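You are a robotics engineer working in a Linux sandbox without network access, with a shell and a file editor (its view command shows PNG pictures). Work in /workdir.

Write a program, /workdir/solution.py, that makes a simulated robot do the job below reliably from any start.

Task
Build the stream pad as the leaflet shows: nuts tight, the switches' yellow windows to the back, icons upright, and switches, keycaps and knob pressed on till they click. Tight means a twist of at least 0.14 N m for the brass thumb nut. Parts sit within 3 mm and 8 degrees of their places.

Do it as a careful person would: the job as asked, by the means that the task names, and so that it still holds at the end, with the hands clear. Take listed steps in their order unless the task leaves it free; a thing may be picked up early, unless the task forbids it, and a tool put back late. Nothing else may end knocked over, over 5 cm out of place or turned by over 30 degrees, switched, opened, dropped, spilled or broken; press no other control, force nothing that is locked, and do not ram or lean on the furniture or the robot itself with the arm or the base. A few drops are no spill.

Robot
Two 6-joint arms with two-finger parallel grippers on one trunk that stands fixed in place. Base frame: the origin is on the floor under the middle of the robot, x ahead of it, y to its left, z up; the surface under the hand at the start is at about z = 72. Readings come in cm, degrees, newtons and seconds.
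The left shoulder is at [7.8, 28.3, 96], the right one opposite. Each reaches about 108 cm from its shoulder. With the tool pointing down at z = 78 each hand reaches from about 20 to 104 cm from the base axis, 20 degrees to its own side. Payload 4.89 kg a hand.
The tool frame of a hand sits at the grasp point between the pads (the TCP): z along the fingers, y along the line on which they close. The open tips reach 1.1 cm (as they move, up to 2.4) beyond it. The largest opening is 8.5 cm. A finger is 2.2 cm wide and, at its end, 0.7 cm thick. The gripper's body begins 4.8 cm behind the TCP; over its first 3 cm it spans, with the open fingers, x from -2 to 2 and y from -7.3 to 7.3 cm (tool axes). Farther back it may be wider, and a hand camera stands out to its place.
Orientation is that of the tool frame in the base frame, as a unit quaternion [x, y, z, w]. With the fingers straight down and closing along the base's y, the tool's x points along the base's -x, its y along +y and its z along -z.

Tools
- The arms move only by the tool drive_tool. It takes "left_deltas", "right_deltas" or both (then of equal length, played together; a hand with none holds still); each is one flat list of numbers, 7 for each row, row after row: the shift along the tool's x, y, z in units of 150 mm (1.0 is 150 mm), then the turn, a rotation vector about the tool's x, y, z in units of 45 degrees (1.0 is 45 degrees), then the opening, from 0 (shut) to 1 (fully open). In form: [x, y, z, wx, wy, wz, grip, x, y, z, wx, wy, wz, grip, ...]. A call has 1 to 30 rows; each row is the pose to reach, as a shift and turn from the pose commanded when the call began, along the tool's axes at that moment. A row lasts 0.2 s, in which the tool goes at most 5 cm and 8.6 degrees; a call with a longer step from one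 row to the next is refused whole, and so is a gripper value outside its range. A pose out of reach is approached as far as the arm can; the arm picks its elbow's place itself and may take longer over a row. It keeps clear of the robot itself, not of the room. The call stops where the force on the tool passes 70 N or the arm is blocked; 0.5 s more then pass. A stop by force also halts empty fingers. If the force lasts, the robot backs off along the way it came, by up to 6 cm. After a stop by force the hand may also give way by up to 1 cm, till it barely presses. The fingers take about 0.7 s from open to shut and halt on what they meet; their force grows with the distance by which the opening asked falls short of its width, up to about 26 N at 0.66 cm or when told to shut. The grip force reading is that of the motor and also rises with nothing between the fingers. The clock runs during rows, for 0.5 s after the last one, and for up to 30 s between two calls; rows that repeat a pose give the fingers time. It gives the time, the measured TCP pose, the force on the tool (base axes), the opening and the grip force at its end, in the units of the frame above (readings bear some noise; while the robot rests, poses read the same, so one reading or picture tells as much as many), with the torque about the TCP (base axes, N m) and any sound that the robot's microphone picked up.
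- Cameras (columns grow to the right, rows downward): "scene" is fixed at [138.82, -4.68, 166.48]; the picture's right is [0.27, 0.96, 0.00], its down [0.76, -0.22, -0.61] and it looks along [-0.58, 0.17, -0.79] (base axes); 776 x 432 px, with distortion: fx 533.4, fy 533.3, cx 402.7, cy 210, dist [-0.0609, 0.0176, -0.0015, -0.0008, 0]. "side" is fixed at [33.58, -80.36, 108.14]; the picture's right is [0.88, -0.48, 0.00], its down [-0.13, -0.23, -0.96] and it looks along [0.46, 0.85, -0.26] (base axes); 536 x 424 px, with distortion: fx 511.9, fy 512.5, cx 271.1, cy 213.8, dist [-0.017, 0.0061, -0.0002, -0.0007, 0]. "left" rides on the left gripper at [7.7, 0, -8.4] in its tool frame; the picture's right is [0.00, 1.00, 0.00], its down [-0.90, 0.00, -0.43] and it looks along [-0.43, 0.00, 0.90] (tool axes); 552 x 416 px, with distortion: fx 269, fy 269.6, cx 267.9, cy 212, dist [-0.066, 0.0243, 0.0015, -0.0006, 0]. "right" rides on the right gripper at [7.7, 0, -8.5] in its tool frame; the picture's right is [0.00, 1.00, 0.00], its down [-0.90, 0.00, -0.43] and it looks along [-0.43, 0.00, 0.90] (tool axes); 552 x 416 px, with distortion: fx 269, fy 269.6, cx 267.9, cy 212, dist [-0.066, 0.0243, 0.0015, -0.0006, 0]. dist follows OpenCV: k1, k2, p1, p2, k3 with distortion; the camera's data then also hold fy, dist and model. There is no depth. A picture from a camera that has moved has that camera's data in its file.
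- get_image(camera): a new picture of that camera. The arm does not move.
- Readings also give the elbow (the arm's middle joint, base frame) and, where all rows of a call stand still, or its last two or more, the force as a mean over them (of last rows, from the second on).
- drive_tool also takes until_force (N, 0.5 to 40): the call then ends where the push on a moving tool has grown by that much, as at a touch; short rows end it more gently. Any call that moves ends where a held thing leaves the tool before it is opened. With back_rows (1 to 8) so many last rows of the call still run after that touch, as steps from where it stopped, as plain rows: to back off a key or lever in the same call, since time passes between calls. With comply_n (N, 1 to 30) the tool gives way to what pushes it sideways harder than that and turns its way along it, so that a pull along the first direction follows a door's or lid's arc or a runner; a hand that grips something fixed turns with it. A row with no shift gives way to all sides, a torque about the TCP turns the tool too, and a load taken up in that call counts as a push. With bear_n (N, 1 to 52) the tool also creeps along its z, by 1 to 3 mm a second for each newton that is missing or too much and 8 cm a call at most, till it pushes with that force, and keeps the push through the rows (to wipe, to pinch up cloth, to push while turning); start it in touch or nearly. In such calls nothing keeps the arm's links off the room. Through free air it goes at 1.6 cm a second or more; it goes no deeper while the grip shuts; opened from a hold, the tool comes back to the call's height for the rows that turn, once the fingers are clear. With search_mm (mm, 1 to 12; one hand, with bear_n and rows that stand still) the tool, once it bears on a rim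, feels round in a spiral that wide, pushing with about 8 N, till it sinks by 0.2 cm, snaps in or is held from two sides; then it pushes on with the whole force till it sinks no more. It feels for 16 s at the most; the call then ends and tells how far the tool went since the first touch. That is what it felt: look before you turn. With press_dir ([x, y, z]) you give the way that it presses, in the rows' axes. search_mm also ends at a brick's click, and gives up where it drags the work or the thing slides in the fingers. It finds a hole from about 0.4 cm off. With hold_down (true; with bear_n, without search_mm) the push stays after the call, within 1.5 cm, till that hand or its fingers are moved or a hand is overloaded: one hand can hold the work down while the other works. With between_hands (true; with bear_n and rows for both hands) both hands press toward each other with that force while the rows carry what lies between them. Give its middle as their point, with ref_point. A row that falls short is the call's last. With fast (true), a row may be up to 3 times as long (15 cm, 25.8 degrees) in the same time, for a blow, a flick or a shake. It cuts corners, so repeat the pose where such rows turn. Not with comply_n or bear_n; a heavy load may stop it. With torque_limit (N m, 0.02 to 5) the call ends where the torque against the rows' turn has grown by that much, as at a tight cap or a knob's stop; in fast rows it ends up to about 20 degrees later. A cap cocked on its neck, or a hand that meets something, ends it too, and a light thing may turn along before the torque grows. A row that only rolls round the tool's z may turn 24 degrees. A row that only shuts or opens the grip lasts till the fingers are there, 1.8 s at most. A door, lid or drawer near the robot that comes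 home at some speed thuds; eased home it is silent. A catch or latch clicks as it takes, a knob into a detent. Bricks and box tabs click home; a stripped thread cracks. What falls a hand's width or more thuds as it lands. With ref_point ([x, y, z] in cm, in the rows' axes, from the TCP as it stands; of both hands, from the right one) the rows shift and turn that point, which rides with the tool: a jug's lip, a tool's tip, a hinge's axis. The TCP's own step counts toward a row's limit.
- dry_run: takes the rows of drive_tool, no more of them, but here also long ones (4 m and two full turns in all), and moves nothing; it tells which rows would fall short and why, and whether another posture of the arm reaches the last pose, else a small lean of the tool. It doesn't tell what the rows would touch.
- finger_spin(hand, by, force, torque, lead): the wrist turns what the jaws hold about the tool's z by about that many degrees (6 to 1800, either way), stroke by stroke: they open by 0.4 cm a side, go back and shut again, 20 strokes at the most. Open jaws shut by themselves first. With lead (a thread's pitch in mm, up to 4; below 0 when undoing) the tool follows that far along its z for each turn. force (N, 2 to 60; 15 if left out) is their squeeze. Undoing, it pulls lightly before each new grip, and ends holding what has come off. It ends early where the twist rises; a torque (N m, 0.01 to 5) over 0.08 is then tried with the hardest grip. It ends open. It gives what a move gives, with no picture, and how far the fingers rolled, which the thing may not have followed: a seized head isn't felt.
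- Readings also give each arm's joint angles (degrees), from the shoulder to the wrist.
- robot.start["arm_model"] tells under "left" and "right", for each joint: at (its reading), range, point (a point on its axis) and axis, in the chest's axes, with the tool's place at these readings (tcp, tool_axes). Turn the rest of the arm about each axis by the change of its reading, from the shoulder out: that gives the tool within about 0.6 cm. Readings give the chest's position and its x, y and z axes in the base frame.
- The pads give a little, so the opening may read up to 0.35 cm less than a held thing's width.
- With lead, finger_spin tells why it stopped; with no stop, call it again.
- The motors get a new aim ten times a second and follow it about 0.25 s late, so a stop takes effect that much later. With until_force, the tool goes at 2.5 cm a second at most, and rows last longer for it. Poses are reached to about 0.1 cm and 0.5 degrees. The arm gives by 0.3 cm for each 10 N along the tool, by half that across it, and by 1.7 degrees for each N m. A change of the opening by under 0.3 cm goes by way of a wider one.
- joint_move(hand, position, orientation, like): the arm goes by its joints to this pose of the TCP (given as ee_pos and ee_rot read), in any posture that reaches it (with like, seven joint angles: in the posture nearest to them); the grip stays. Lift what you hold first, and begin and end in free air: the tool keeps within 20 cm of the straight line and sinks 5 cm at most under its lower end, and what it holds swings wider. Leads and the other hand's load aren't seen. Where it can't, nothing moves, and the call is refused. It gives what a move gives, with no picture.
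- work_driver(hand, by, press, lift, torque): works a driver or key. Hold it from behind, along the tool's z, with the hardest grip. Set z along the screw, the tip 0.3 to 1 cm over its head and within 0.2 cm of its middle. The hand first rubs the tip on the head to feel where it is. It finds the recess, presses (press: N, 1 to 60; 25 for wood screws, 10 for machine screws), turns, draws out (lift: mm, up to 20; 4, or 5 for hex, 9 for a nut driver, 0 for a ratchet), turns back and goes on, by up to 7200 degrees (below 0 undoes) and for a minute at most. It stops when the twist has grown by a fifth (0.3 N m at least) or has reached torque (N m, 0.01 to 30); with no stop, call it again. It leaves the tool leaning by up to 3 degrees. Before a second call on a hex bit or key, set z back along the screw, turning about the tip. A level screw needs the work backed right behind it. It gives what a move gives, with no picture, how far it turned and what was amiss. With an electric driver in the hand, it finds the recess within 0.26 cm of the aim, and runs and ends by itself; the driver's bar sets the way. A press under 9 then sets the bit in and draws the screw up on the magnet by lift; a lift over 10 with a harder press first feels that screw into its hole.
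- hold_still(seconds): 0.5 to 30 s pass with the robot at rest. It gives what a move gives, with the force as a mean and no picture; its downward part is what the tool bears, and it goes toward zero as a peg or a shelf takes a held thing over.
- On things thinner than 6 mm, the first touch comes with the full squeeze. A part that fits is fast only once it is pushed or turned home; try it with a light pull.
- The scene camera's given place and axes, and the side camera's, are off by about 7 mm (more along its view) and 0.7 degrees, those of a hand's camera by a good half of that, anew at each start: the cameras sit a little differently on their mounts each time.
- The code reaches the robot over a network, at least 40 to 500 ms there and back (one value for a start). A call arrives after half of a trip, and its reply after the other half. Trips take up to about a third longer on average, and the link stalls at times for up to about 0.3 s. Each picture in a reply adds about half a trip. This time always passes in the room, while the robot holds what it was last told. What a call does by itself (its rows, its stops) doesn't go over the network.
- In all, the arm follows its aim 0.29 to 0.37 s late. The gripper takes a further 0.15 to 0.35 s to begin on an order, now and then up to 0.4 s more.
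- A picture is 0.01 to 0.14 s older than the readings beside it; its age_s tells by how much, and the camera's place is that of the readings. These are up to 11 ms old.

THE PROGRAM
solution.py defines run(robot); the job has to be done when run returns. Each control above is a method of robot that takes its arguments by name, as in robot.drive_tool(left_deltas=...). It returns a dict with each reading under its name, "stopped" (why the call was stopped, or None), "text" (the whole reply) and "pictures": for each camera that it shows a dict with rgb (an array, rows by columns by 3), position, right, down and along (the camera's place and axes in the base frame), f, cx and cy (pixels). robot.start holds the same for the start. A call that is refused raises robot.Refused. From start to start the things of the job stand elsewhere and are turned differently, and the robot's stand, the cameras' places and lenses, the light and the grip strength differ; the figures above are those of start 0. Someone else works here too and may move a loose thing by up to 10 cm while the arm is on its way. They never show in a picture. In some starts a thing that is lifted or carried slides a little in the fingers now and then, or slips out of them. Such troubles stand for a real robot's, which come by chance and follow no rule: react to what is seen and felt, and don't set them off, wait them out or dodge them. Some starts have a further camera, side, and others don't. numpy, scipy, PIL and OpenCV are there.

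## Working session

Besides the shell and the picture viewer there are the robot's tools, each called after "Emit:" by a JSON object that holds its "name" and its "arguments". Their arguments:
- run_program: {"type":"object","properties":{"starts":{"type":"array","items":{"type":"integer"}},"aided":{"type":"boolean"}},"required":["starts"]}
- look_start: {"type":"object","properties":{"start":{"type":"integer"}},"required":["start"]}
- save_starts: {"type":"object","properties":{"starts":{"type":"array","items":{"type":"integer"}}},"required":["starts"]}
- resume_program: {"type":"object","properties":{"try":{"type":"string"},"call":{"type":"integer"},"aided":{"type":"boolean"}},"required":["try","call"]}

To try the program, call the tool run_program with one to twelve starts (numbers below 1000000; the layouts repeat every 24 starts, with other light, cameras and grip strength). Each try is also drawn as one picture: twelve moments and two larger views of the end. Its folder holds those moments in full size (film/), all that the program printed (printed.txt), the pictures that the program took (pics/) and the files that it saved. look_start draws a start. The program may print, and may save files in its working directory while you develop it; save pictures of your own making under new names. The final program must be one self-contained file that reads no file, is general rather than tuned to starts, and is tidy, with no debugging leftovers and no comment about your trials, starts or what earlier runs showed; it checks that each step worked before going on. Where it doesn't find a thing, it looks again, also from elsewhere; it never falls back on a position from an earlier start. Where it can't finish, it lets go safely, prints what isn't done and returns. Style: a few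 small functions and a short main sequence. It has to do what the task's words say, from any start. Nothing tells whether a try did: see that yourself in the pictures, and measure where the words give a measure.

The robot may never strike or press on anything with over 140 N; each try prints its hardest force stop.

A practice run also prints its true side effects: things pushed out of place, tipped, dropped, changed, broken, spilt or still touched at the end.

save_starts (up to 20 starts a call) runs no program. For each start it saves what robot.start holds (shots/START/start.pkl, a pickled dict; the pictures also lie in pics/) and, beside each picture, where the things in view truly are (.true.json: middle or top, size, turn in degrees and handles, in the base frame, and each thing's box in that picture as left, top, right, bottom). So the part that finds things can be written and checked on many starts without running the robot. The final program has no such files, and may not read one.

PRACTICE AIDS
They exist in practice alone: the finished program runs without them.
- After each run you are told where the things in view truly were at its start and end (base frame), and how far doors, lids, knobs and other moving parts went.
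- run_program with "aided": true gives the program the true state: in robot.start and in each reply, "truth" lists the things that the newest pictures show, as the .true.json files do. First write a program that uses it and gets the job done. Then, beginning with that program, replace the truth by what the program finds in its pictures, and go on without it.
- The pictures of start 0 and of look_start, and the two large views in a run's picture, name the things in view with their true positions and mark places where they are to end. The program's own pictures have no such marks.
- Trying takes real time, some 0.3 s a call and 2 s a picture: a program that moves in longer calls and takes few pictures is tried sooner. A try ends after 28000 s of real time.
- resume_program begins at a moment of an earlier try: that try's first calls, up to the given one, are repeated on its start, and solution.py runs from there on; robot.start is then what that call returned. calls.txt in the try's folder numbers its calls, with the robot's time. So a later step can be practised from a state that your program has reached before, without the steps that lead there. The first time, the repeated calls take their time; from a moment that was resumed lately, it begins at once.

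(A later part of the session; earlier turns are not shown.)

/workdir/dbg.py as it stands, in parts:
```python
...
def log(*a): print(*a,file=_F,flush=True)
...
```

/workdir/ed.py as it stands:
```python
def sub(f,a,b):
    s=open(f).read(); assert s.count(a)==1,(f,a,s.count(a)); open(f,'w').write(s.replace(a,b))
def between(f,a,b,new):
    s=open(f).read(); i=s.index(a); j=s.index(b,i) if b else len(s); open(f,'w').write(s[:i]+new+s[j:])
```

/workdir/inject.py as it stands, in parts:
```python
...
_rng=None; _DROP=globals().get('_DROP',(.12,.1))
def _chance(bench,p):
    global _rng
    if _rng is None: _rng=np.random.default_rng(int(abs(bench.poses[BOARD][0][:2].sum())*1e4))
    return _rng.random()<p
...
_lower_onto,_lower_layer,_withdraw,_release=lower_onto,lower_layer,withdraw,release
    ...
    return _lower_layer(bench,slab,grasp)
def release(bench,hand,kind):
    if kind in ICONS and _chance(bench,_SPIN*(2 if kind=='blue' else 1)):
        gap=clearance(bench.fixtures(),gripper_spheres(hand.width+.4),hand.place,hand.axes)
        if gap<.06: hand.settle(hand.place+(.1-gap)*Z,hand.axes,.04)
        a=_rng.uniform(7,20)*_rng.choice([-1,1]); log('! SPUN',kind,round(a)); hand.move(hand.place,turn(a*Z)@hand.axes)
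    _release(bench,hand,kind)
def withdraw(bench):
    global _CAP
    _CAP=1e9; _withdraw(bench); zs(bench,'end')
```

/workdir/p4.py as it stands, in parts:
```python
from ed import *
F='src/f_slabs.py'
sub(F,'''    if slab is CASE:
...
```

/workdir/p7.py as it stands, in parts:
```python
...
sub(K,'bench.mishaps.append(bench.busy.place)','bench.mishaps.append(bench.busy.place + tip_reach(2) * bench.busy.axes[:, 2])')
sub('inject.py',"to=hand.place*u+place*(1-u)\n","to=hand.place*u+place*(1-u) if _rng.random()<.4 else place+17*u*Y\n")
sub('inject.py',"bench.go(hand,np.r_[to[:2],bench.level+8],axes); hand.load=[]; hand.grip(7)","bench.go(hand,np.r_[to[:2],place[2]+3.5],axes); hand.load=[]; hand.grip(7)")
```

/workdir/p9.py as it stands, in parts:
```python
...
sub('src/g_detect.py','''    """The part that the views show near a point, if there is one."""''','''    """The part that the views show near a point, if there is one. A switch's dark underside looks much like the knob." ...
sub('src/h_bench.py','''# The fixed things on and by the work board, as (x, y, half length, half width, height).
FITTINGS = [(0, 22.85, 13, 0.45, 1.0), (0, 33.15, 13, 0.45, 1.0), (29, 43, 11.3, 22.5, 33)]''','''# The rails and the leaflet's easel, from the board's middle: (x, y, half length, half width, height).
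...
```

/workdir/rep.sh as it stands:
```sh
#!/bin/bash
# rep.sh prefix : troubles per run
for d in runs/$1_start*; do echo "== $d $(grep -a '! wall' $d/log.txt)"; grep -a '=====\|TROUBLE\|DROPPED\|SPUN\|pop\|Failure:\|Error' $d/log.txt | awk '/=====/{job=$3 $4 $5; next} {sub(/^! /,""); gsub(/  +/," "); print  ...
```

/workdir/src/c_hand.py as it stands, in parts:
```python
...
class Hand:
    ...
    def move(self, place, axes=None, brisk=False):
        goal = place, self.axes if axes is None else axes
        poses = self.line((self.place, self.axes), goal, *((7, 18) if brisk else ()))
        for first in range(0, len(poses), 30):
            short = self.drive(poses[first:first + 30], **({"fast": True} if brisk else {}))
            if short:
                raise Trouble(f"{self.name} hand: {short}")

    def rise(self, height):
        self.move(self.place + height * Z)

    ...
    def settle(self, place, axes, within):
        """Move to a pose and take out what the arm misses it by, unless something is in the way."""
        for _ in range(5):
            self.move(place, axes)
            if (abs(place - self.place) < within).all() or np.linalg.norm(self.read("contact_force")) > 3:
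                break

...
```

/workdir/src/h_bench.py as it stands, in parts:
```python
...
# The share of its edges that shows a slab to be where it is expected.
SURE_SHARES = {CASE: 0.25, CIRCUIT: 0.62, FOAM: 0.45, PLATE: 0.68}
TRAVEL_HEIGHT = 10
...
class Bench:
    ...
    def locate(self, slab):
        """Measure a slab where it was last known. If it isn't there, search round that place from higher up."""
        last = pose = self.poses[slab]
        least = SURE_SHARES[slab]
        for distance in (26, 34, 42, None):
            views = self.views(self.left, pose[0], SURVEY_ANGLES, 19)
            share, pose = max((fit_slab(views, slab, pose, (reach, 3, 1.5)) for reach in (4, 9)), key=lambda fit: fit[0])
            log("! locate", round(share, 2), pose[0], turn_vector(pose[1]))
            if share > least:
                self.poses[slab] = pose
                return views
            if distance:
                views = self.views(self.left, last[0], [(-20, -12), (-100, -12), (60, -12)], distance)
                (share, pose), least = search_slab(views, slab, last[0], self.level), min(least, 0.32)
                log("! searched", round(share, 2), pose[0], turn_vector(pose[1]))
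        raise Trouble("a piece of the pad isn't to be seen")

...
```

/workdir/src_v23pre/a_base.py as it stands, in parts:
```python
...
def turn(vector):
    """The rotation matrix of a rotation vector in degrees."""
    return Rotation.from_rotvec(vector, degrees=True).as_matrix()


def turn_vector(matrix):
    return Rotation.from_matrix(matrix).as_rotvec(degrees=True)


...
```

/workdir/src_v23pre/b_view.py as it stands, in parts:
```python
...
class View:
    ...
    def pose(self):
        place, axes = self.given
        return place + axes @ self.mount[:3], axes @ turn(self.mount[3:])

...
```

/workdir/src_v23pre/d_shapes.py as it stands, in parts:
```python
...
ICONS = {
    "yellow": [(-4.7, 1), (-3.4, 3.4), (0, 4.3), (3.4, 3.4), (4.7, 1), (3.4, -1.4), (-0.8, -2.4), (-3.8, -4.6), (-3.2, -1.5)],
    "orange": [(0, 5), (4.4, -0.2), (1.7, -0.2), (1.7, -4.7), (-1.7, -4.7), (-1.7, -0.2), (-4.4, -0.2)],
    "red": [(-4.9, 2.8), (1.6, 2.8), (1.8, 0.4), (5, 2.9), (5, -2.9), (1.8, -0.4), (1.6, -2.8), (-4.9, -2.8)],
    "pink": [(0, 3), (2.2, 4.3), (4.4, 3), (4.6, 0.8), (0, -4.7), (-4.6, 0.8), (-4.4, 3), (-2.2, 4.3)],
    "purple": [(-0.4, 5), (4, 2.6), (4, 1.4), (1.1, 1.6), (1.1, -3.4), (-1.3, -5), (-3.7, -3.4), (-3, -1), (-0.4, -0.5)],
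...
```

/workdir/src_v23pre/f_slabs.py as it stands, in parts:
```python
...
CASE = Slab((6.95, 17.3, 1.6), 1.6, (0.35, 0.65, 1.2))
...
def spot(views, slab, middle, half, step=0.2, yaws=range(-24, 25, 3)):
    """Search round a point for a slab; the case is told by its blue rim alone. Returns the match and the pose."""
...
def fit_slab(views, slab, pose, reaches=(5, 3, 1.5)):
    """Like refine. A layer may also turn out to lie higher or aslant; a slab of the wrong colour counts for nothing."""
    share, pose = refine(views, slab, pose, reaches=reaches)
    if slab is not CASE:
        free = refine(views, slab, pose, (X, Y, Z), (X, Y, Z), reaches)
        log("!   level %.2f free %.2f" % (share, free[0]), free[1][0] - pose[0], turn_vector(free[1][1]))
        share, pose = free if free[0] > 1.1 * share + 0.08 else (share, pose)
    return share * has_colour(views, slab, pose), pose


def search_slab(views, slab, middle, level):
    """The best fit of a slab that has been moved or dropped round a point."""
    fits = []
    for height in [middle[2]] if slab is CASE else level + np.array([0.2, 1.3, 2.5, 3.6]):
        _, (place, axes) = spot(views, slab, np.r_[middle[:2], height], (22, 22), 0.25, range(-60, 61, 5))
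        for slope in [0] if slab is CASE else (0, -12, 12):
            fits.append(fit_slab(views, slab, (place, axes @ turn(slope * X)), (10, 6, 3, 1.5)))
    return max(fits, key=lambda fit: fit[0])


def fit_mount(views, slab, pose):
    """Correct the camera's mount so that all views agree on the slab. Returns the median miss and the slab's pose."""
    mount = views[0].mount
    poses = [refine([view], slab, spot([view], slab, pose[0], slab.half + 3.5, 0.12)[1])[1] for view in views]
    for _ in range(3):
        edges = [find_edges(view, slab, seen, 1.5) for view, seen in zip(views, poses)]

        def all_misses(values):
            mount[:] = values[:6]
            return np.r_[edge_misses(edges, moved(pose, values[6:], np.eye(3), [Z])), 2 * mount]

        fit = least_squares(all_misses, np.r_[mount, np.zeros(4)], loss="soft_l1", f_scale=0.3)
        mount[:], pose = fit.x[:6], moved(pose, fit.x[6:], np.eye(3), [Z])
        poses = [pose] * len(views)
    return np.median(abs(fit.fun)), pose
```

```bash
cd /workdir; python3 - <<'E'
from ed import *
sub('src/h_bench.py','FOAM: 0.45','FOAM: 0.4')
sub('src/h_bench.py','''                (share, pose), least = search_slab(views, slab, last[0], self.level), min(least, 0.32)
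''','''                fits = [fit_slab(views, slab, pose), *search_slab(views, slab, last[0], self.level)]
                (share, pose), least = max(fits, key=lambda fit: fit[0]), min(least, 0.32)
''')
between('src/f_slabs.py','def search_slab(','def fit_mount(','''def search_slab(views, slab, middle, level):
    """Yields fits of a slab that has been moved or dropped round a point."""
    for height in [middle[2]] if slab is CASE else level + np.array([0.2, 1.3, 2.5, 3.6]):
        _, (place, axes) = spot(views, slab, np.r_[middle[:2], height], (22, 22), 0.25, range(-60, 61, 5))
        for slope in [0] if slab is CASE else (0, -12, 12):
            yield fit_slab(views, slab, (place, axes @ turn(slope * X)), (10, 6, 3, 1.5))


''')
sub('src/f_slabs.py','''        log("!   level %.2f free %.2f" % (share, free[0]), free[1][0] - pose[0], turn_vector(free[1][1]))
''','')
between('inject.py','def release(','def withdraw(','''def release(bench,hand,kind):
    if kind in ICONS and _chance(bench,_SPIN*(3 if kind=='blue' else 1)):
        hand.rise(.35); hand.settle(hand.place,hand.axes,.05)
        a=_rng.uniform(8,45)*_rng.choice([-1,1]); log('! SPUN',kind,round(a)); p=hand.place; hand.move(p,turn(a*Z)@hand.axes); hand.settle(p,hand.axes,.05)
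    _release(bench,hand,kind)
''')
E
(echo '_DROP=(0,0); _SPIN=.09; _CAP=4900'; cat inject.py) > e31.py; ./mk.sh e31.py; cp -r src src_v23; cat undefined.py | head -20; grep -n 'straighten(\|hover(' src/*.py
```

```text
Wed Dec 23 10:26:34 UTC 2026
import ast,builtins,sys
t=ast.parse(open(sys.argv[1] if len(sys.argv)>1 else 'solution.py').read()); d=set(dir(builtins)); u=set()
for n in ast.walk(t):
    if isinstance(n,(ast.FunctionDef,ast.ClassDef)): d.add(n.name)
    elif isinstance(n,ast.arg): d.add(n.arg)
    elif isinstance(n,ast.alias): d.add(n.asname or n.name)
    elif isinstance(n,ast.ExceptHandler): d.add(n.name)
    elif isinstance(n,ast.Name): (u if isinstance(n.ctx,ast.Load) else d).add(n.id)
if u-d: print('UNDEFINED',u-d)
```

Emit:
{"name": "run_program", "arguments": {"starts": [62,63,65,66,68,69,71,77,78,80,82,84], "aided": true}}

```text
start 62: the program ran to its end; ended at 1796 s after 1035 calls; force stops 0; side effects: none; picture: runs/031_start62/film.png
truly, at the start (base frame, cm): pad circuit board middle [71.7, 39.5, 74.8], turned -90.0 degrees; plate foam middle [80.7, 39.5, 74.1], turned -90.0 degrees; switch plate middle [89.7, 39.5, 74.0], turned -90.0 degrees; brass thumb nut middle [58.3, 3.4, 72.7], turned -92.0 degrees; brass thumb nut middle [68.3, 12.9, 73.6], turned -35.0 degrees; hot swap switch middle [91.3, 21.8, 73.7], turned 71.0 degrees; hot swap switch middle [94.7, 6.7, 73.7], turned -58.0 degrees; hot swap switch middle [81.7, 0.0, 73.7], turned 133.0 degrees; hot swap switch middle [70.0, -13.3, 73.7], turned 176.0 degrees; hot swap switch middle [67.7, -16.5, 73.7], turned 163.0 degrees; hot swap switch middle [85.1, 7.2, 73.7], turned 84.0 degrees; hot swap switch middle [76.1, -25.2, 73.7], turned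 -55.0 degrees; red icon keycap middle [75.9, -28.9, 72.5], turned -56.0 degrees; orange icon keycap middle [60.9, 15.1, 72.5], turned 14.0 degrees; yellow icon keycap middle [88.9, -8.8, 73.4], turned 50.0 degrees; green icon keycap middle [81.6, -8.3, 73.4], turned -169.0 degrees
truly, at the end (base frame, cm): pad circuit board middle [75.7, 11.6, 75.4], turned -92.0 degrees; plate foam middle [75.7, 11.6, 74.8], turned -92.0 degrees; switch plate middle [75.7, 11.6, 75.1], turned -92.0 degrees; brass thumb nut middle [76.0, 18.6, 75.8], turned -109.0 degrees; brass thumb nut middle [75.4, 4.6, 75.8], turned -56.0 degrees; hot swap switch middle [74.5, 10.5, 75.5], turned -94.0 degrees; hot swap switch middle [74.5, 12.9, 75.5], turned -92.0 degrees; hot swap switch middle [76.8, 10.4, 75.5], turned -93.0 degrees; hot swap switch middle [74.6, 15.3, 75.5], turned -92.0 degrees; hot swap switch middle [76.9, 12.8, 75.5], turned -93.0 degrees; hot swap switch middle [74.4, 8.1, 75.5], turned -93.0 degrees; hot swap switch middle [77.0, 15.2, 75.5], turned -91.0 degrees; red icon keycap middle [77.0, 15.2, 76.3], turned -93.0 degrees; orange icon keycap middle [76.9, 12.8, 76.3], turned -93.0 degrees; yellow icon keycap middle [76.8, 10.4, 76.3], turned -92.0 degrees; green icon keycap middle [74.6, 15.3, 76.3], turned -92.0 degrees

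start 63: the program ran to its end; ended at 3008 s after 1936 calls; force stops 0; side effects: none; picture: runs/031_start63/film.png
truly, at the start (base frame, cm): pad circuit board middle [76.7, 44.5, 74.8], turned -90.0 degrees; plate foam middle [85.7, 44.5, 74.1], turned -90.0 degrees; switch plate middle [94.7, 44.5, 74.0], turned -90.0 degrees; brass thumb nut middle [69.8, 25.9, 73.6], turned 5.0 degrees; brass thumb nut middle [71.0, 46.6, 73.6], turned 137.0 degrees; hot swap switch middle [92.3, 24.4, 73.7], turned 68.0 degrees; hot swap switch middle [71.1, 7.9, 73.7], turned 103.0 degrees; hot swap switch middle [75.8, 5.1, 73.7], turned -70.0 degrees; hot swap switch middle [98.8, -23.1, 72.8], turned 130.0 degrees; hot swap switch middle [89.5, -24.5, 72.8], turned 84.0 degrees; hot swap switch middle [92.3, -0.7, 73.7], turned 12.0 degrees; hot swap switch middle [85.1, -13.7, 73.7], turned -117.0 degrees; red icon keycap middle [65.4, 10.9, 72.5], turned -131.0 degrees; orange icon keycap middle [65.5, 16.1, 72.5], turned -55.0 degrees; yellow icon keycap middle [81.7, -16.9, 73.4], turned -96.0 degrees; green icon keycap middle [68.7, -0.1, 72.9], turned -100.0 degrees
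truly, at the end (base frame, cm): pad circuit board middle [81.1, 16.6, 75.4], turned -90.0 degrees; plate foam middle [81.1, 16.6, 74.8], turned -90.0 degrees; switch plate middle [81.1, 16.6, 75.1], turned -90.0 degrees; brass thumb nut middle [81.1, 23.6, 75.8], turned -48.0 degrees; brass thumb nut middle [81.1, 9.6, 75.8], turned 84.0 degrees; hot swap switch middle [82.3, 17.8, 75.5], turned -90.0 degrees; hot swap switch middle [79.9, 20.2, 75.4], turned -90.0 degrees; hot swap switch middle [82.2, 20.2, 75.5], turned -90.0 degrees; hot swap switch middle [79.9, 17.8, 75.5], turned -90.0 degrees; hot swap switch middle [82.3, 15.4, 75.5], turned -90.0 degrees; hot swap switch middle [79.9, 15.4, 75.5], turned -90.0 degrees; hot swap switch middle [79.9, 13.0, 75.5], turned -90.0 degrees; red icon keycap middle [82.2, 20.2, 76.3], turned -90.0 degrees; orange icon keycap middle [82.3, 17.8, 76.3], turned -89.0 degrees; yellow icon keycap middle [82.3, 15.4, 76.3], turned -90.0 degrees; green icon keycap middle [79.9, 20.2, 76.3], turned -90.0 degrees
TimeoutError: wall cap

start 65: the program ran to its end; ended at 1894 s after 1121 calls; force stops 0; side effects: none; picture: runs/031_start65/film.png
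truly, at the start (base frame, cm): pad circuit board middle [71.7, 29.5, 74.8], turned -90.0 degrees; plate foam middle [80.7, 29.5, 74.1], turned -90.0 degrees; switch plate middle [89.7, 29.5, 74.0], turned -90.0 degrees; brass thumb nut middle [89.7, 9.3, 73.6], turned -99.0 degrees; brass thumb nut middle [66.3, 32.7, 73.6], turned 66.0 degrees; hot swap switch middle [74.3, -31.5, 73.7], turned -60.0 degrees; hot swap switch middle [70.3, -5.5, 73.7], turned 114.0 degrees; hot swap switch middle [96.3, -21.9, 73.7], turned -164.0 degrees; hot swap switch middle [98.9, -25.1, 72.8], turned 65.0 degrees; hot swap switch middle [77.6, -28.1, 73.7], turned 140.0 degrees; hot swap switch middle [84.0, -2.4, 73.7], turned 130.0 degrees; hot swap switch middle [88.8, -0.9, 73.7], turned 94.0 degrees; red icon keycap middle [94.4, -25.5, 73.4], turned 123.0 degrees; orange icon keycap middle [85.4, 5.9, 73.4], turned -9.0 degrees; yellow icon keycap middle [60.4, -23.4, 72.5], turned 82.0 degrees; green icon keycap middle [60.6, -1.1, 72.5], turned 93.0 degrees
truly, at the end (base frame, cm): pad circuit board middle [76.3, 1.6, 75.4], turned -90.0 degrees; plate foam middle [76.1, 1.5, 74.8], turned -90.0 degrees; switch plate middle [76.2, 1.5, 75.1], turned -90.0 degrees; brass thumb nut middle [76.2, -5.4, 75.8], turned -174.0 degrees; brass thumb nut middle [76.2, 8.6, 75.8], turned -3.0 degrees; hot swap switch middle [77.4, 5.1, 75.5], turned -90.0 degrees; hot swap switch middle [77.3, 0.3, 75.5], turned -90.0 degrees; hot swap switch middle [74.9, -2.1, 75.5], turned -90.0 degrees; hot swap switch middle [75.0, 2.7, 75.5], turned -90.0 degrees; hot swap switch middle [74.9, 0.3, 75.5], turned -91.0 degrees; hot swap switch middle [77.4, 2.7, 75.5], turned -89.0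 degrees; hot swap switch middle [75.0, 5.1, 75.5], turned -90.0 degrees; red icon keycap middle [77.4, 5.1, 76.3], turned -90.0 degrees; orange icon keycap middle [77.4, 2.7, 76.3], turned -90.0 degrees; yellow icon keycap middle [77.3, 0.3, 76.3], turned -90.0 degrees; green icon keycap middle [75.0, 5.1, 76.3], turned -91.0 degrees

start 66: the program ran to its end; ended at 1639 s after 940 calls; force stops 0; side effects: none; picture: runs/031_start66/film.png
truly, at the start (base frame, cm): pad circuit board middle [71.7, 29.5, 74.8], turned -90.0 degrees; plate foam middle [80.7, 29.5, 74.1], turned -90.0 degrees; switch plate middle [89.7, 29.5, 74.0], turned -90.0 degrees; brass thumb nut middle [65.4, 8.1, 73.6], turned -146.0 degrees; brass thumb nut middle [80.7, 14.7, 73.6], turned 28.0 degrees; hot swap switch middle [71.3, -16.0, 73.7], turned -161.0 degrees; hot swap switch middle [85.8, -4.2, 73.7], turned -104.0 degrees; hot swap switch middle [82.6, -16.0, 73.7], turned -14.0 degrees; hot swap switch middle [67.7, -15.9, 73.7], turned -101.0 degrees; hot swap switch middle [94.7, -0.1, 73.7], turned 155.0 degrees; hot swap switch middle [91.9, -38.5, 72.8], turned -173.0 degrees; hot swap switch middle [95.2, -13.1, 73.7], turned -2.0 degrees; red icon keycap middle [70.1, 2.1, 73.4], turned 22.0 degrees; orange icon keycap middle [67.2, -20.5, 73.4], turned -67.0 degrees; yellow icon keycap middle [67.6, -5.7, 73.4], turned 31.0 degrees; green icon keycap middle [76.6, -11.3, 73.4], turned -116.0 degrees
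truly, at the end (base frame, cm): pad circuit board middle [76.0, 1.8, 75.4], turned -89.0 degrees; plate foam middle [76.0, 1.8, 74.8], turned -89.0 degrees; switch plate middle [76.0, 1.8, 75.1], turned -89.0 degrees; brass thumb nut middle [75.8, 8.7, 75.8], turned -163.0 degrees; brass thumb nut middle [76.2, -5.3, 75.8], turned -76.0 degrees; hot swap switch middle [74.7, 3.0, 75.5], turned -89.0 degrees; hot swap switch middle [77.2, 0.6, 75.5], turned -88.0 degrees; hot swap switch middle [74.8, 0.6, 75.5], turned -89.0 degrees; hot swap switch middle [74.7, 5.4, 75.5], turned -89.0 degrees; hot swap switch middle [77.1, 3.0, 75.5], turned -90.0 degrees; hot swap switch middle [74.8, -1.8, 75.5], turned -89.0 degrees; hot swap switch middle [77.1, 5.4, 75.5], turned -89.0 degrees; red icon keycap middle [77.1, 5.4, 76.3], turned -91.0 degrees; orange icon keycap middle [77.1, 3.0, 76.3], turned -88.0 degrees; yellow icon keycap middle [77.2, 0.6, 76.3], turned -89.0 degrees; green icon keycap middle [74.7, 5.4, 76.3], turned -89.0 degrees

start 68: the program ran to its end; ended at 2045 s after 1165 calls; force stops 0; side effects: none; picture: runs/031_start68/film.png
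truly, at the start (base frame, cm): pad circuit board middle [66.7, 34.5, 74.8], turned -90.0 degrees; plate foam middle [75.7, 34.5, 74.1], turned -90.0 degrees; switch plate middle [84.7, 34.5, 74.0], turned -90.0 degrees; brass thumb nut middle [56.5, 16.0, 72.7], turned -49.0 degrees; brass thumb nut middle [56.9, 26.5, 72.7], turned -121.0 degrees; hot swap switch middle [90.3, -34.5, 72.8], turned -22.0 degrees; hot swap switch middle [63.0, -24.5, 73.7], turned -9.0 degrees; hot swap switch middle [80.8, 3.4, 73.7], turned 35.0 degrees; hot swap switch middle [90.2, -8.1, 73.7], turned 159.0 degrees; hot swap switch middle [94.0, -12.4, 72.7], turned -34.0 degrees; hot swap switch middle [92.6, -19.5, 72.8], turned -178.0 degrees; hot swap switch middle [66.0, -17.1, 73.7], turned 130.0 degrees; red icon keycap middle [67.5, -28.4, 73.4], turned 94.0 degrees; orange icon keycap middle [81.6, -32.7, 72.8], turned 97.0 degrees; yellow icon keycap middle [62.2, 8.3, 73.4], turned -20.0 degrees; green icon keycap middle [89.6, 7.2, 73.4], turned 123.0 degrees
truly, at the end (base frame, cm): pad circuit board middle [71.2, 6.5, 75.4], turned -90.0 degrees; plate foam middle [71.3, 6.5, 74.8], turned -90.0 degrees; switch plate middle [71.2, 6.5, 75.1], turned -90.0 degrees; brass thumb nut middle [71.3, -0.5, 75.8], turned -112.0 degrees; brass thumb nut middle [71.2, 13.5, 75.8], turned -132.0 degrees; hot swap switch middle [72.4, 5.3, 75.5], turned -89.0 degrees; hot swap switch middle [70.0, 10.1, 75.5], turned -89.0 degrees; hot swap switch middle [72.4, 7.7, 75.5], turned -90.0 degrees; hot swap switch middle [72.4, 10.1, 75.5], turned -89.0 degrees; hot swap switch middle [70.0, 7.7, 75.5], turned -90.0 degrees; hot swap switch middle [70.0, 2.9, 75.5], turned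 -89.0 degrees; red icon keycap middle [72.4, 10.1, 76.3], turned -89.0 degrees; orange icon keycap middle [72.4, 7.7, 76.3], turned -89.0 degrees; yellow icon keycap middle [72.4, 5.3, 76.3], turned -89.0 degrees; green icon keycap middle [70.0, 10.1, 76.3], turned -89.0 degrees; blue icon keycap middle [70.0, 7.7, 76.3], turned -89.0 degrees

start 69: the program ran to its end; ended at 2209 s after 1324 calls; force stops 0; side effects: none; picture: runs/031_start69/film.png
truly, at the start (base frame, cm): pad circuit board middle [71.7, 29.5, 74.8], turned -90.0 degrees; plate foam middle [80.7, 29.5, 74.1], turned -90.0 degrees; switch plate middle [89.7, 29.5, 74.0], turned -90.0 degrees; brass thumb nut middle [69.0, -9.6, 73.6], turned 178.0 degrees; brass thumb nut middle [71.2, 14.8, 73.6], turned -113.0 degrees; hot swap switch middle [92.6, -31.8, 73.7], turned -2.0 degrees; hot swap switch middle [87.9, -18.1, 73.7], turned -44.0 degrees; hot swap switch middle [67.9, -26.3, 73.7], turned -61.0 degrees; hot swap switch middle [98.9, -22.8, 72.8], turned 78.0 degrees; hot swap switch middle [66.7, -5.0, 73.7], turned 158.0 degrees; hot swap switch middle [84.0, 1.7, 73.7], turned 1.0 degrees; hot swap switch middle [91.5, -14.6, 73.7], turned -151.0 degrees; red icon keycap middle [69.9, 5.1, 73.4], turned -73.0 degrees; orange icon keycap middle [99.6, -32.7, 72.5], turned 16.0 degrees; yellow icon keycap middle [58.0, -7.3, 72.5], turned -3.0 degrees; green icon keycap middle [102.8, -12.5, 72.5], turned -51.0 degrees
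truly, at the end (base frame, cm): pad circuit board middle [75.8, 1.6, 75.4], turned -94.0 degrees; plate foam middle [75.8, 1.5, 74.8], turned -93.0 degrees; switch plate middle [75.7, 1.6, 75.1], turned -94.0 degrees; brass thumb nut middle [76.2, 8.5, 75.8], turned 179.0 degrees; brass thumb nut middle [75.3, -5.5, 75.8], turned -168.0 degrees; hot swap switch middle [74.3, -1.9, 75.5], turned -94.0 degrees; hot swap switch middle [74.8, 5.3, 75.5], turned -94.0 degrees; hot swap switch middle [76.8, 0.3, 75.5], turned -94.0 degrees; hot swap switch middle [74.6, 2.9, 75.5], turned -94.0 degrees; hot swap switch middle [77.1, 5.1, 75.5], turned -93.0 degrees; hot swap switch middle [77.0, 2.7, 75.5], turned -94.0 degrees; hot swap switch middle [74.5, 0.5, 75.5], turned -94.0 degrees; red icon keycap middle [77.1, 5.1, 76.3], turned -93.0 degrees; orange icon keycap middle [77.0, 2.7, 76.3], turned -95.0 degrees; yellow icon keycap middle [76.8, 0.3, 76.3], turned -94.0 degrees; green icon keycap middle [74.8, 5.3, 76.3], turned -94.0 degrees

start 71: the program ran to its end; ended at 1949 s after 1014 calls; force stops 0; side effects: none; picture: runs/031_start71/film.png
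truly, at the start (base frame, cm): pad circuit board middle [71.7, 29.5, 74.8], turned -90.0 degrees; plate foam middle [80.7, 29.5, 74.1], turned -90.0 degrees; switch plate middle [89.7, 29.5, 74.0], turned -90.0 degrees; brass thumb nut middle [68.5, 12.7, 73.6], turned 35.0 degrees; brass thumb nut middle [66.1, 26.2, 73.6], turned -178.0 degrees; hot swap switch middle [70.5, 3.2, 73.7], turned 7.0 degrees; hot swap switch middle [99.0, 3.0, 72.8], turned 15.0 degrees; hot swap switch middle [96.1, -2.2, 73.7], turned -177.0 degrees; hot swap switch middle [72.7, -24.6, 73.7], turned 37.0 degrees; hot swap switch middle [99.0, -25.3, 72.8], turned 158.0 degrees; hot swap switch middle [85.2, -4.2, 73.7], turned -44.0 degrees; hot swap switch middle [70.8, -36.2, 73.7], turned -116.0 degrees; red icon keycap middle [59.8, 3.1, 72.5], turned -164.0 degrees; orange icon keycap middle [65.8, 1.1, 73.4], turned 133.0 degrees; yellow icon keycap middle [87.6, -8.3, 73.4], turned -135.0 degrees; green icon keycap middle [66.0, -12.7, 73.4], turned 55.0 degrees
truly, at the end (base frame, cm): pad circuit board middle [76.0, 1.6, 75.4], turned -89.0 degrees; plate foam middle [76.0, 1.7, 74.8], turned -89.0 degrees; switch plate middle [76.0, 1.6, 75.1], turned -89.0 degrees; brass thumb nut middle [76.0, 8.6, 75.8], turned 20.0 degrees; brass thumb nut middle [76.1, -5.4, 75.8], turned 145.0 degrees; hot swap switch middle [74.8, -2.0, 75.5], turned -90.0 degrees; hot swap switch middle [74.8, 5.2, 75.5], turned -89.0 degrees; hot swap switch middle [74.8, 0.4, 75.5], turned -90.0 degrees; hot swap switch middle [77.2, 2.8, 75.5], turned -90.0 degrees; hot swap switch middle [74.8, 2.8, 75.5], turned -89.0 degrees; hot swap switch middle [77.2, 0.4, 75.5], turned -89.0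 degrees; hot swap switch middle [77.2, 5.2, 75.5], turned -89.0 degrees; red icon keycap middle [77.2, 5.2, 76.3], turned -89.0 degrees; orange icon keycap middle [77.2, 2.8, 76.3], turned -89.0 degrees; yellow icon keycap middle [77.2, 0.4, 76.3], turned -89.0 degrees; green icon keycap middle [74.8, 5.2, 76.3], turned -89.0 degrees

start 77: the program ran to its end; ended at 1874 s after 1078 calls; force stops 0; side effects: none; picture: runs/031_start77/film.png
truly, at the start (base frame, cm): pad circuit board middle [66.7, 24.5, 74.8], turned -90.0 degrees; plate foam middle [75.7, 24.5, 74.1], turned -90.0 degrees; switch plate middle [84.7, 24.5, 74.0], turned -90.0 degrees; brass thumb nut middle [81.9, 8.7, 73.6], turned 125.0 degrees; brass thumb nut middle [90.7, -7.2, 73.6], turned 123.0 degrees; hot swap switch middle [61.2, -9.4, 73.7], turned 44.0 degrees; hot swap switch middle [93.2, -36.4, 72.7], turned -117.0 degrees; hot swap switch middle [69.4, -40.5, 73.7], turned -154.0 degrees; hot swap switch middle [88.5, -34.7, 73.7], turned -65.0 degrees; hot swap switch middle [78.4, 3.3, 73.7], turned 15.0 degrees; hot swap switch middle [90.5, -1.6, 73.7], turned 145.0 degrees; hot swap switch middle [58.1, -18.4, 72.8], turned 29.0 degrees; red icon keycap middle [68.5, -30.6, 73.4], turned 155.0 degrees; orange icon keycap middle [58.9, 6.4, 73.0], turned 142.0 degrees; yellow icon keycap middle [73.2, -41.0, 73.4], turned -170.0 degrees; green icon keycap middle [71.2, -25.6, 73.4], turned -164.0 degrees
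truly, at the end (base frame, cm): pad circuit board middle [71.1, -3.4, 75.4], turned -90.0 degrees; plate foam middle [71.0, -3.4, 74.8], turned -90.0 degrees; switch plate middle [71.0, -3.4, 75.1], turned -90.0 degrees; brass thumb nut middle [71.1, -10.4, 75.8], turned 60.0 degrees; brass thumb nut middle [71.0, 3.6, 75.8], turned 168.0 degrees; hot swap switch middle [69.8, -4.6, 75.5], turned -90.0 degrees; hot swap switch middle [69.8, -2.2, 75.5], turned -89.0 degrees; hot swap switch middle [69.8, 0.2, 75.5], turned -89.0 degrees; hot swap switch middle [69.8, -7.0, 75.5], turned -89.0 degrees; hot swap switch middle [72.2, -2.2, 75.5], turned -89.0 degrees; hot swap switch middle [72.2, -4.6, 75.5], turned -89.0 degrees; hot swap switch middle [72.2, 0.2, 75.5], turned -90.0 degrees; red icon keycap middle [72.2, 0.2, 76.3], turned -89.0 degrees; orange icon keycap middle [72.2, -2.2, 76.3], turned -90.0 degrees; yellow icon keycap middle [72.2, -4.6, 76.3], turned -89.0 degrees; green icon keycap middle [69.8, 0.2, 76.3], turned -89.0 degrees

start 78: the program ran to its end; ended at 1897 s after 1120 calls; force stops 0; side effects: none; picture: runs/031_start78/film.png
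truly, at the start (base frame, cm): pad circuit board middle [71.7, 29.5, 74.8], turned -90.0 degrees; plate foam middle [80.7, 29.5, 74.1], turned -90.0 degrees; switch plate middle [89.7, 29.5, 74.0], turned -90.0 degrees; brass thumb nut middle [91.4, 0.7, 73.6], turned 130.0 degrees; brass thumb nut middle [60.5, 11.0, 72.7], turned -72.0 degrees; hot swap switch middle [71.4, -29.3, 73.7], turned -49.0 degrees; hot swap switch middle [81.1, -10.5, 73.7], turned -34.0 degrees; hot swap switch middle [94.3, -29.7, 73.7], turned -42.0 degrees; hot swap switch middle [74.7, -16.8, 73.7], turned 76.0 degrees; hot swap switch middle [73.0, -23.0, 73.7], turned 31.0 degrees; hot swap switch middle [93.5, -6.2, 73.7], turned -6.0 degrees; hot swap switch middle [95.3, -1.2, 73.7], turned 119.0 degrees; red icon keycap middle [69.1, -24.4, 73.4], turned 98.0 degrees; orange icon keycap middle [78.5, -22.4, 73.4], turned -15.0 degrees; yellow icon keycap middle [62.0, -4.1, 72.5], turned -83.0 degrees; green icon keycap middle [92.7, -23.5, 73.4], turned 168.0 degrees
truly, at the end (base frame, cm): pad circuit board middle [75.7, 1.6, 75.4], turned -92.0 degrees; plate foam middle [75.8, 1.7, 74.8], turned -92.0 degrees; switch plate middle [75.7, 1.6, 75.1], turned -92.0 degrees; brass thumb nut middle [76.0, 8.6, 75.8], turned 143.0 degrees; brass thumb nut middle [75.6, -5.4, 75.8], turned -93.0 degrees; hot swap switch middle [76.9, 0.4, 75.5], turned -92.0 degrees; hot swap switch middle [74.5, 0.5, 75.5], turned -93.0 degrees; hot swap switch middle [74.4, -1.9, 75.5], turned -92.0 degrees; hot swap switch middle [77.1, 5.2, 75.5], turned -92.0 degrees; hot swap switch middle [77.0, 2.8, 75.5], turned -92.0 degrees; hot swap switch middle [74.7, 5.3, 75.5], turned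 -92.0 degrees; hot swap switch middle [74.6, 2.9, 75.5], turned -92.0 degrees; red icon keycap middle [77.1, 5.2, 76.3], turned -92.0 degrees; orange icon keycap middle [77.0, 2.8, 76.3], turned -92.0 degrees; yellow icon keycap middle [76.9, 0.4, 76.3], turned -93.0 degrees; green icon keycap middle [74.7, 5.3, 76.3], turned -92.0 degrees

start 80: the program ran to its end; ended at 1868 s after 1068 calls; force stops 0; side effects: none; picture: runs/031_start80/film.png
truly, at the start (base frame, cm): pad circuit board middle [66.7, 34.5, 74.8], turned -90.0 degrees; plate foam middle [75.7, 34.5, 74.1], turned -90.0 degrees; switch plate middle [84.7, 34.5, 74.0], turned -90.0 degrees; brass thumb nut middle [56.9, 15.5, 72.7], turned -150.0 degrees; brass thumb nut middle [88.3, 14.5, 73.6], turned 30.0 degrees; hot swap switch middle [93.8, 0.2, 72.8], turned 118.0 degrees; hot swap switch middle [58.1, -22.7, 72.8], turned -132.0 degrees; hot swap switch middle [84.5, -5.1, 73.7], turned 37.0 degrees; hot swap switch middle [78.8, -33.7, 72.8], turned 123.0 degrees; hot swap switch middle [63.0, -22.2, 73.7], turned -91.0 degrees; hot swap switch middle [89.0, -21.0, 73.7], turned -148.0 degrees; hot swap switch middle [72.0, -11.0, 73.7], turned -170.0 degrees; red icon keycap middle [78.8, 14.3, 73.4], turned -70.0 degrees; orange icon keycap middle [72.1, -33.0, 72.5], turned 51.0 degrees; yellow icon keycap middle [88.3, -6.2, 73.4], turned 58.0 degrees; green icon keycap middle [60.2, -8.3, 73.4], turned -146.0 degrees
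truly, at the end (base frame, cm): pad circuit board middle [71.0, 6.4, 75.4], turned -92.0 degrees; plate foam middle [71.0, 6.4, 74.8], turned -92.0 degrees; switch plate middle [70.9, 6.4, 75.1], turned -92.0 degrees; brass thumb nut middle [71.1, 13.5, 75.8], turned -167.0 degrees; brass thumb nut middle [70.8, -0.5, 75.8], turned 12.0 degrees; hot swap switch middle [69.8, 10.1, 75.5], turned -91.0 degrees; hot swap switch middle [72.2, 10.0, 75.5], turned -92.0 degrees; hot swap switch middle [72.1, 7.6, 75.5], turned -91.0 degrees; hot swap switch middle [72.1, 5.2, 75.5], turned -91.0 degrees; hot swap switch middle [69.7, 7.7, 75.5], turned -91.0 degrees; hot swap switch middle [69.6, 2.9, 75.5], turned -91.0 degrees; hot swap switch middle [69.7, 5.3, 75.5], turned -91.0 degrees; red icon keycap middle [72.2, 10.0, 76.3], turned -92.0 degrees; orange icon keycap middle [72.1, 7.6, 76.3], turned -91.0 degrees; yellow icon keycap middle [72.1, 5.2, 76.3], turned -91.0 degrees; green icon keycap middle [69.8, 10.1, 76.3], turned -91.0 degrees

start 82: the program ran to its end; ended at 2603 s after 1417 calls; force stops 0; side effects: none; picture: runs/031_start82/film.png
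truly, at the start (base frame, cm): pad circuit board middle [71.7, 34.5, 74.8], turned -90.0 degrees; plate foam middle [80.7, 34.5, 74.1], turned -90.0 degrees; switch plate middle [89.7, 34.5, 74.0], turned -90.0 degrees; brass thumb nut middle [93.8, 17.3, 73.6], turned 104.0 degrees; brass thumb nut middle [87.6, 10.8, 73.6], turned 41.0 degrees; hot swap switch middle [82.3, -6.5, 73.7], turned -50.0 degrees; hot swap switch middle [90.4, -13.5, 73.7], turned -46.0 degrees; hot swap switch middle [67.0, -8.4, 73.7], turned 84.0 degrees; hot swap switch middle [98.1, -7.9, 72.7], turned -14.0 degrees; hot swap switch middle [72.1, -32.6, 72.8], turned -155.0 degrees; hot swap switch middle [84.3, -14.4, 73.7], turned 28.0 degrees; hot swap switch middle [99.1, -24.2, 72.7], turned 99.0 degrees; red icon keycap middle [81.4, 19.6, 73.4], turned 2.0 degrees; orange icon keycap middle [65.4, 1.6, 73.4], turned -72.0 degrees; yellow icon keycap middle [82.4, -1.9, 73.4], turned -30.0 degrees; green icon keycap middle [92.8, -9.1, 73.4], turned 106.0 degrees
truly, at the end (base frame, cm): pad circuit board middle [75.9, 6.9, 75.4], turned -91.0 degrees; plate foam middle [75.9, 6.8, 74.8], turned -91.0 degrees; switch plate middle [75.9, 6.9, 75.1], turned -91.0 degrees; brass thumb nut middle [75.7, -0.2, 75.8], turned 32.0 degrees; brass thumb nut middle [75.9, 13.8, 75.8], turned 25.0 degrees; hot swap switch middle [77.0, 5.6, 75.5], turned -91.0 degrees; hot swap switch middle [77.1, 8.0, 75.5], turned -91.0 degrees; hot swap switch middle [77.1, 10.4, 75.5], turned -92.0 degrees; hot swap switch middle [74.7, 8.1, 75.5], turned -91.0 degrees; hot swap switch middle [74.6, 5.7, 75.5], turned -92.0 degrees; hot swap switch middle [74.6, 3.3, 75.5], turned -91.0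 degrees; hot swap switch middle [74.7, 10.5, 75.5], turned -92.0 degrees; red icon keycap middle [77.1, 10.4, 76.3], turned -92.0 degrees; orange icon keycap middle [77.1, 8.0, 76.3], turned -92.0 degrees; yellow icon keycap middle [77.0, 5.6, 76.3], turned -91.0 degrees; green icon keycap middle [74.7, 10.5, 76.3], turned -92.0 degrees

start 84: the program ran to its end; ended at 1734 s after 991 calls; force stops 0; side effects: none; picture: runs/031_start84/film.png
truly, at the start (base frame, cm): pad circuit board middle [66.7, 24.5, 74.8], turned -90.0 degrees; plate foam middle [75.7, 24.5, 74.1], turned -90.0 degrees; switch plate middle [84.7, 24.5, 74.0], turned -90.0 degrees; brass thumb nut middle [57.7, 7.4, 72.7], turned 109.0 degrees; brass thumb nut middle [89.4, -2.6, 73.6], turned 44.0 degrees; hot swap switch middle [62.3, -11.4, 73.7], turned -165.0 degrees; hot swap switch middle [73.0, -39.3, 73.7], turned -170.0 degrees; hot swap switch middle [84.8, -22.4, 73.7], turned 29.0 degrees; hot swap switch middle [68.9, -39.0, 73.7], turned -180.0 degrees; hot swap switch middle [73.9, -22.1, 73.7], turned 171.0 degrees; hot swap switch middle [60.3, -35.9, 73.7], turned -97.0 degrees; hot swap switch middle [87.2, -34.4, 73.7], turned -149.0 degrees; red icon keycap middle [79.0, -2.3, 73.4], turned -46.0 degrees; orange icon keycap middle [62.6, -1.9, 73.4], turned -161.0 degrees; yellow icon keycap middle [61.7, -31.2, 73.4], turned -114.0 degrees; green icon keycap middle [84.8, -48.1, 72.5], turned -9.0 degrees
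truly, at the end (base frame, cm): pad circuit board middle [71.3, -3.5, 75.4], turned -91.0 degrees; plate foam middle [71.3, -3.5, 74.8], turned -91.0 degrees; switch plate middle [71.3, -3.4, 75.1], turned -91.0 degrees; brass thumb nut middle [71.4, 3.5, 75.8], turned 50.0 degrees; brass thumb nut middle [71.2, -10.5, 75.8], turned 0.0 degrees; hot swap switch middle [72.5, 0.2, 75.5], turned -91.0 degrees; hot swap switch middle [70.1, -2.2, 75.5], turned -92.0 degrees; hot swap switch middle [72.5, -2.2, 75.5], turned -92.0 degrees; hot swap switch middle [70.1, 0.2, 75.5], turned -91.0 degrees; hot swap switch middle [70.1, -4.6, 75.5], turned -92.0 degrees; hot swap switch middle [70.0, -7.0, 75.5], turned -91.0 degrees; red icon keycap middle [72.5, 0.2, 76.3], turned -91.0 degrees; orange icon keycap middle [72.5, -2.2, 76.3], turned -91.0 degrees; yellow icon keycap middle [72.5, -4.6, 76.3], turned -92.0 degrees; green icon keycap middle [70.1, 0.2, 76.3], turned -92.0 degrees; blue icon keycap middle [70.1, -2.2, 76.3], turned -92.0 degrees
```

```bash
cd /workdir; ./rep.sh 031 90 | cut -c1-140 | awk '{k=$0; if(k==p){c++}else{if(c)print "     x"c+1; c=0; print}; p=k}'
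```

```text
== runs/031_start62 ! wall 3220 cpu 91
  circuit: TROUBLE it slipped out of the fingers [76.43 21.15 80.73] 
  purple(-1.2,-1.2): TROUBLE it slipped out of the fingers [66.88 0.31 77.78] 
  pink(-1.2,-3.6): SPUN pink 37
  pink(-1.2,-3.6): TROUBLE the pink doesn't sit right [76.7 12.54 82.99] 
  knob(1.2,-3.6): TROUBLE it has been moved [ 60.91 -11.34 76.86] 
== runs/031_start63 ! wall 4901 cpu 236
  switch(-1.2,-3.6): TROUBLE it has been moved [80.25 -7.44 77.78] 
  green(-1.2,3.6): 789 ! l t1358 {'until_force': 8} [79.87 20.2 79.19] F [0.1 0.9 1.4] w 0.02 STOP heard: sna
  green(-1.2,3.6): TROUBLE a part on the pad doesn't click [79.72 13.1 79.18] 
  green(-1.2,3.6): TROUBLE the grip missed [79.8 20.2 81.17] 
  green(-1.2,3.6): TROUBLE the grip missed [79.89 20.14 80.27] 
  green(-1.2,3.6): TROUBLE the grip missed [80.17 20.37 80.66] 
  green(-1.2,3.6): TROUBLE the fingers met something on the way down [79.42 20.28 80.34] 
  green(-1.2,3.6): TROUBLE the fingers met something on the way down [79.75 20.26 80.37] 
  green(-1.2,3.6): TROUBLE it has been moved [76.28 30.3 77.57] 
  green(-1.2,3.6): TROUBLE it has been moved [73.28 30.45 77.56] 
  green(-1.2,3.6): SPUN green -24
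  green(-1.2,3.6): TROUBLE the green doesn't sit right [81.77 17.71 83.08] 
  green(-1.2,3.6): TROUBLE the green won't stand upright [79.01 31.58 79.76] 
  green(-1.2,3.6): TROUBLE a part on the pad doesn't click [79.86 12.99 79.19] 
  green(-1.2,3.6): TROUBLE no green is to be seen [60.02 45.26 87.77] 
  green(-1.2,3.6): TROUBLE no green is to be seen [60.16 45.51 87.72] 
  green(-1.2,3.6):  if _time.time()-_T0>_CAP: raise TimeoutError('wall cap')
  green(-1.2,3.6): TimeoutError: wall cap
== runs/031_start65 ! wall 3415 cpu 115
  orange(1.2,1.2): SPUN orange -10
  orange(1.2,1.2): TROUBLE the orange doesn't sit right [77.05 2.28 83.08] 
  orange(1.2,1.2): TROUBLE it slipped out of the fingers [81.98 3.3 80.4 ] 
  orange(1.2,1.2): TROUBLE it has been moved [80.92 -0.78 77.81] 
  orange(1.2,1.2): TROUBLE the grip missed [80.68 -0.85 79.02] 
== runs/031_start66 ! wall 3152 cpu 56
  green(-1.2,3.6): SPUN green -15
  green(-1.2,3.6): TROUBLE the green doesn't sit right [77.18 2.51 83.07] 
== runs/031_start68 ! wall 3693 cpu 133
  switch(1.2,1.2): TROUBLE it has been moved [72.35 -7.32 77.63] 
  yellow(1.2,-1.2): SPUN yellow 17
  yellow(1.2,-1.2): TROUBLE the yellow doesn't sit right [72.09 7.28 83.13] 
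  yellow(1.2,-1.2): SPUN yellow -40
  yellow(1.2,-1.2): TROUBLE the yellow doesn't sit right [72.08 7.33 83.09] 
  pink(-1.2,-3.6): SPUN pink 10
  pink(-1.2,-3.6): TROUBLE the pink doesn't sit right [72.04 7.27 83.04] 
== runs/031_start69 ! wall 3770 cpu 130
  circuit: TROUBLE it slipped out of the fingers [76.33 9.22 80.89] 
  switch(-1.2,-3.6): TROUBLE the switch doesn't sit right [76.91 2.27 82.99] 
  switch(-1.2,-3.6): TROUBLE it slipped out of the fingers [ 75.71 -13.64 82.81] 
  orange(1.2,1.2): TROUBLE it slipped out of the fingers [76.47 -4.76 82.65] 
  red(1.2,3.6): SPUN red 44
  red(1.2,3.6): TROUBLE the red doesn't sit right [76.82 2.38 82.96] 
  red(1.2,3.6): TROUBLE it slipped out of the fingers [81.06 13.78 80.92] 
  purple(-1.2,-1.2): SPUN purple 40
  purple(-1.2,-1.2): TROUBLE the purple doesn't sit right [76.75 2.39 83. ] 
== runs/031_start71 ! wall 3291 cpu 75
  switch(-1.2,-1.2): TROUBLE it slipped out of the fingers [72.25 2.08 80.6 ] 
== runs/031_start77 ! wall 3412 cpu 82
  pink(-1.2,-3.6): SPUN pink 15
  pink(-1.2,-3.6): TROUBLE the pink doesn't sit right [72.19 -2.66 83.06] 
  pink(-1.2,-3.6): SPUN pink 29
  pink(-1.2,-3.6): TROUBLE the pink doesn't sit right [72.14 -2.84 83.06] 
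== runs/031_start78 ! wall 3528 cpu 82
  switch(-1.2,-1.2): TROUBLE it slipped out of the fingers [ 75.68 -13.41 77.31] 
  red(1.2,3.6): TROUBLE it slipped out of the fingers [ 66.85 -30.23 80.78] 
  blue(-1.2,1.2): SPUN blue 33
  blue(-1.2,1.2): TROUBLE the blue doesn't sit right [76.69 2.7 83.02] 
== runs/031_start80 ! wall 3309 cpu 99
  blue(-1.2,1.2): SPUN blue -41
  blue(-1.2,1.2): TROUBLE the blue doesn't sit right [71.95 7.2 83.08] 
== runs/031_start82 ! wall 4211 cpu 167
  switch(1.2,-1.2): TROUBLE it has been moved [ 71.26 -16.35 77.62] 
  switch(-1.2,-1.2): TROUBLE it slipped out of the fingers [79.42 -8.66 78.69] 
  switch(-1.2,1.2): TROUBLE it slipped out of the fingers [74.61 6.42 82.93] 
  switch(-1.2,1.2): TROUBLE it slipped out of the fingers [87.67 5.18 77.95] 
  red(1.2,3.6): SPUN red 24
  red(1.2,3.6): TROUBLE the red doesn't sit right [76.67 7.7 83.11] 
  red(1.2,3.6): TROUBLE it slipped out of the fingers [78.84 21.34 82.84] 
  purple(-1.2,-1.2): SPUN purple 38
  purple(-1.2,-1.2): TROUBLE the purple doesn't sit right [76.77 7.74 83.05] 
  green(-1.2,3.6): TROUBLE it slipped out of the fingers [81.49 -8.74 78.18] 
  blue(-1.2,1.2): TROUBLE the blue doesn't sit right [76.76 7.7 83.06] 
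  blue(-1.2,1.2): TROUBLE the grip missed [73.61 8.03 81.73] 
== runs/031_start84 ! wall 3087 cpu 67
  blue(-1.2,1.2): SPUN blue -33
  blue(-1.2,1.2): TROUBLE the blue doesn't sit right [72.38 -2.57 83.02] 
```

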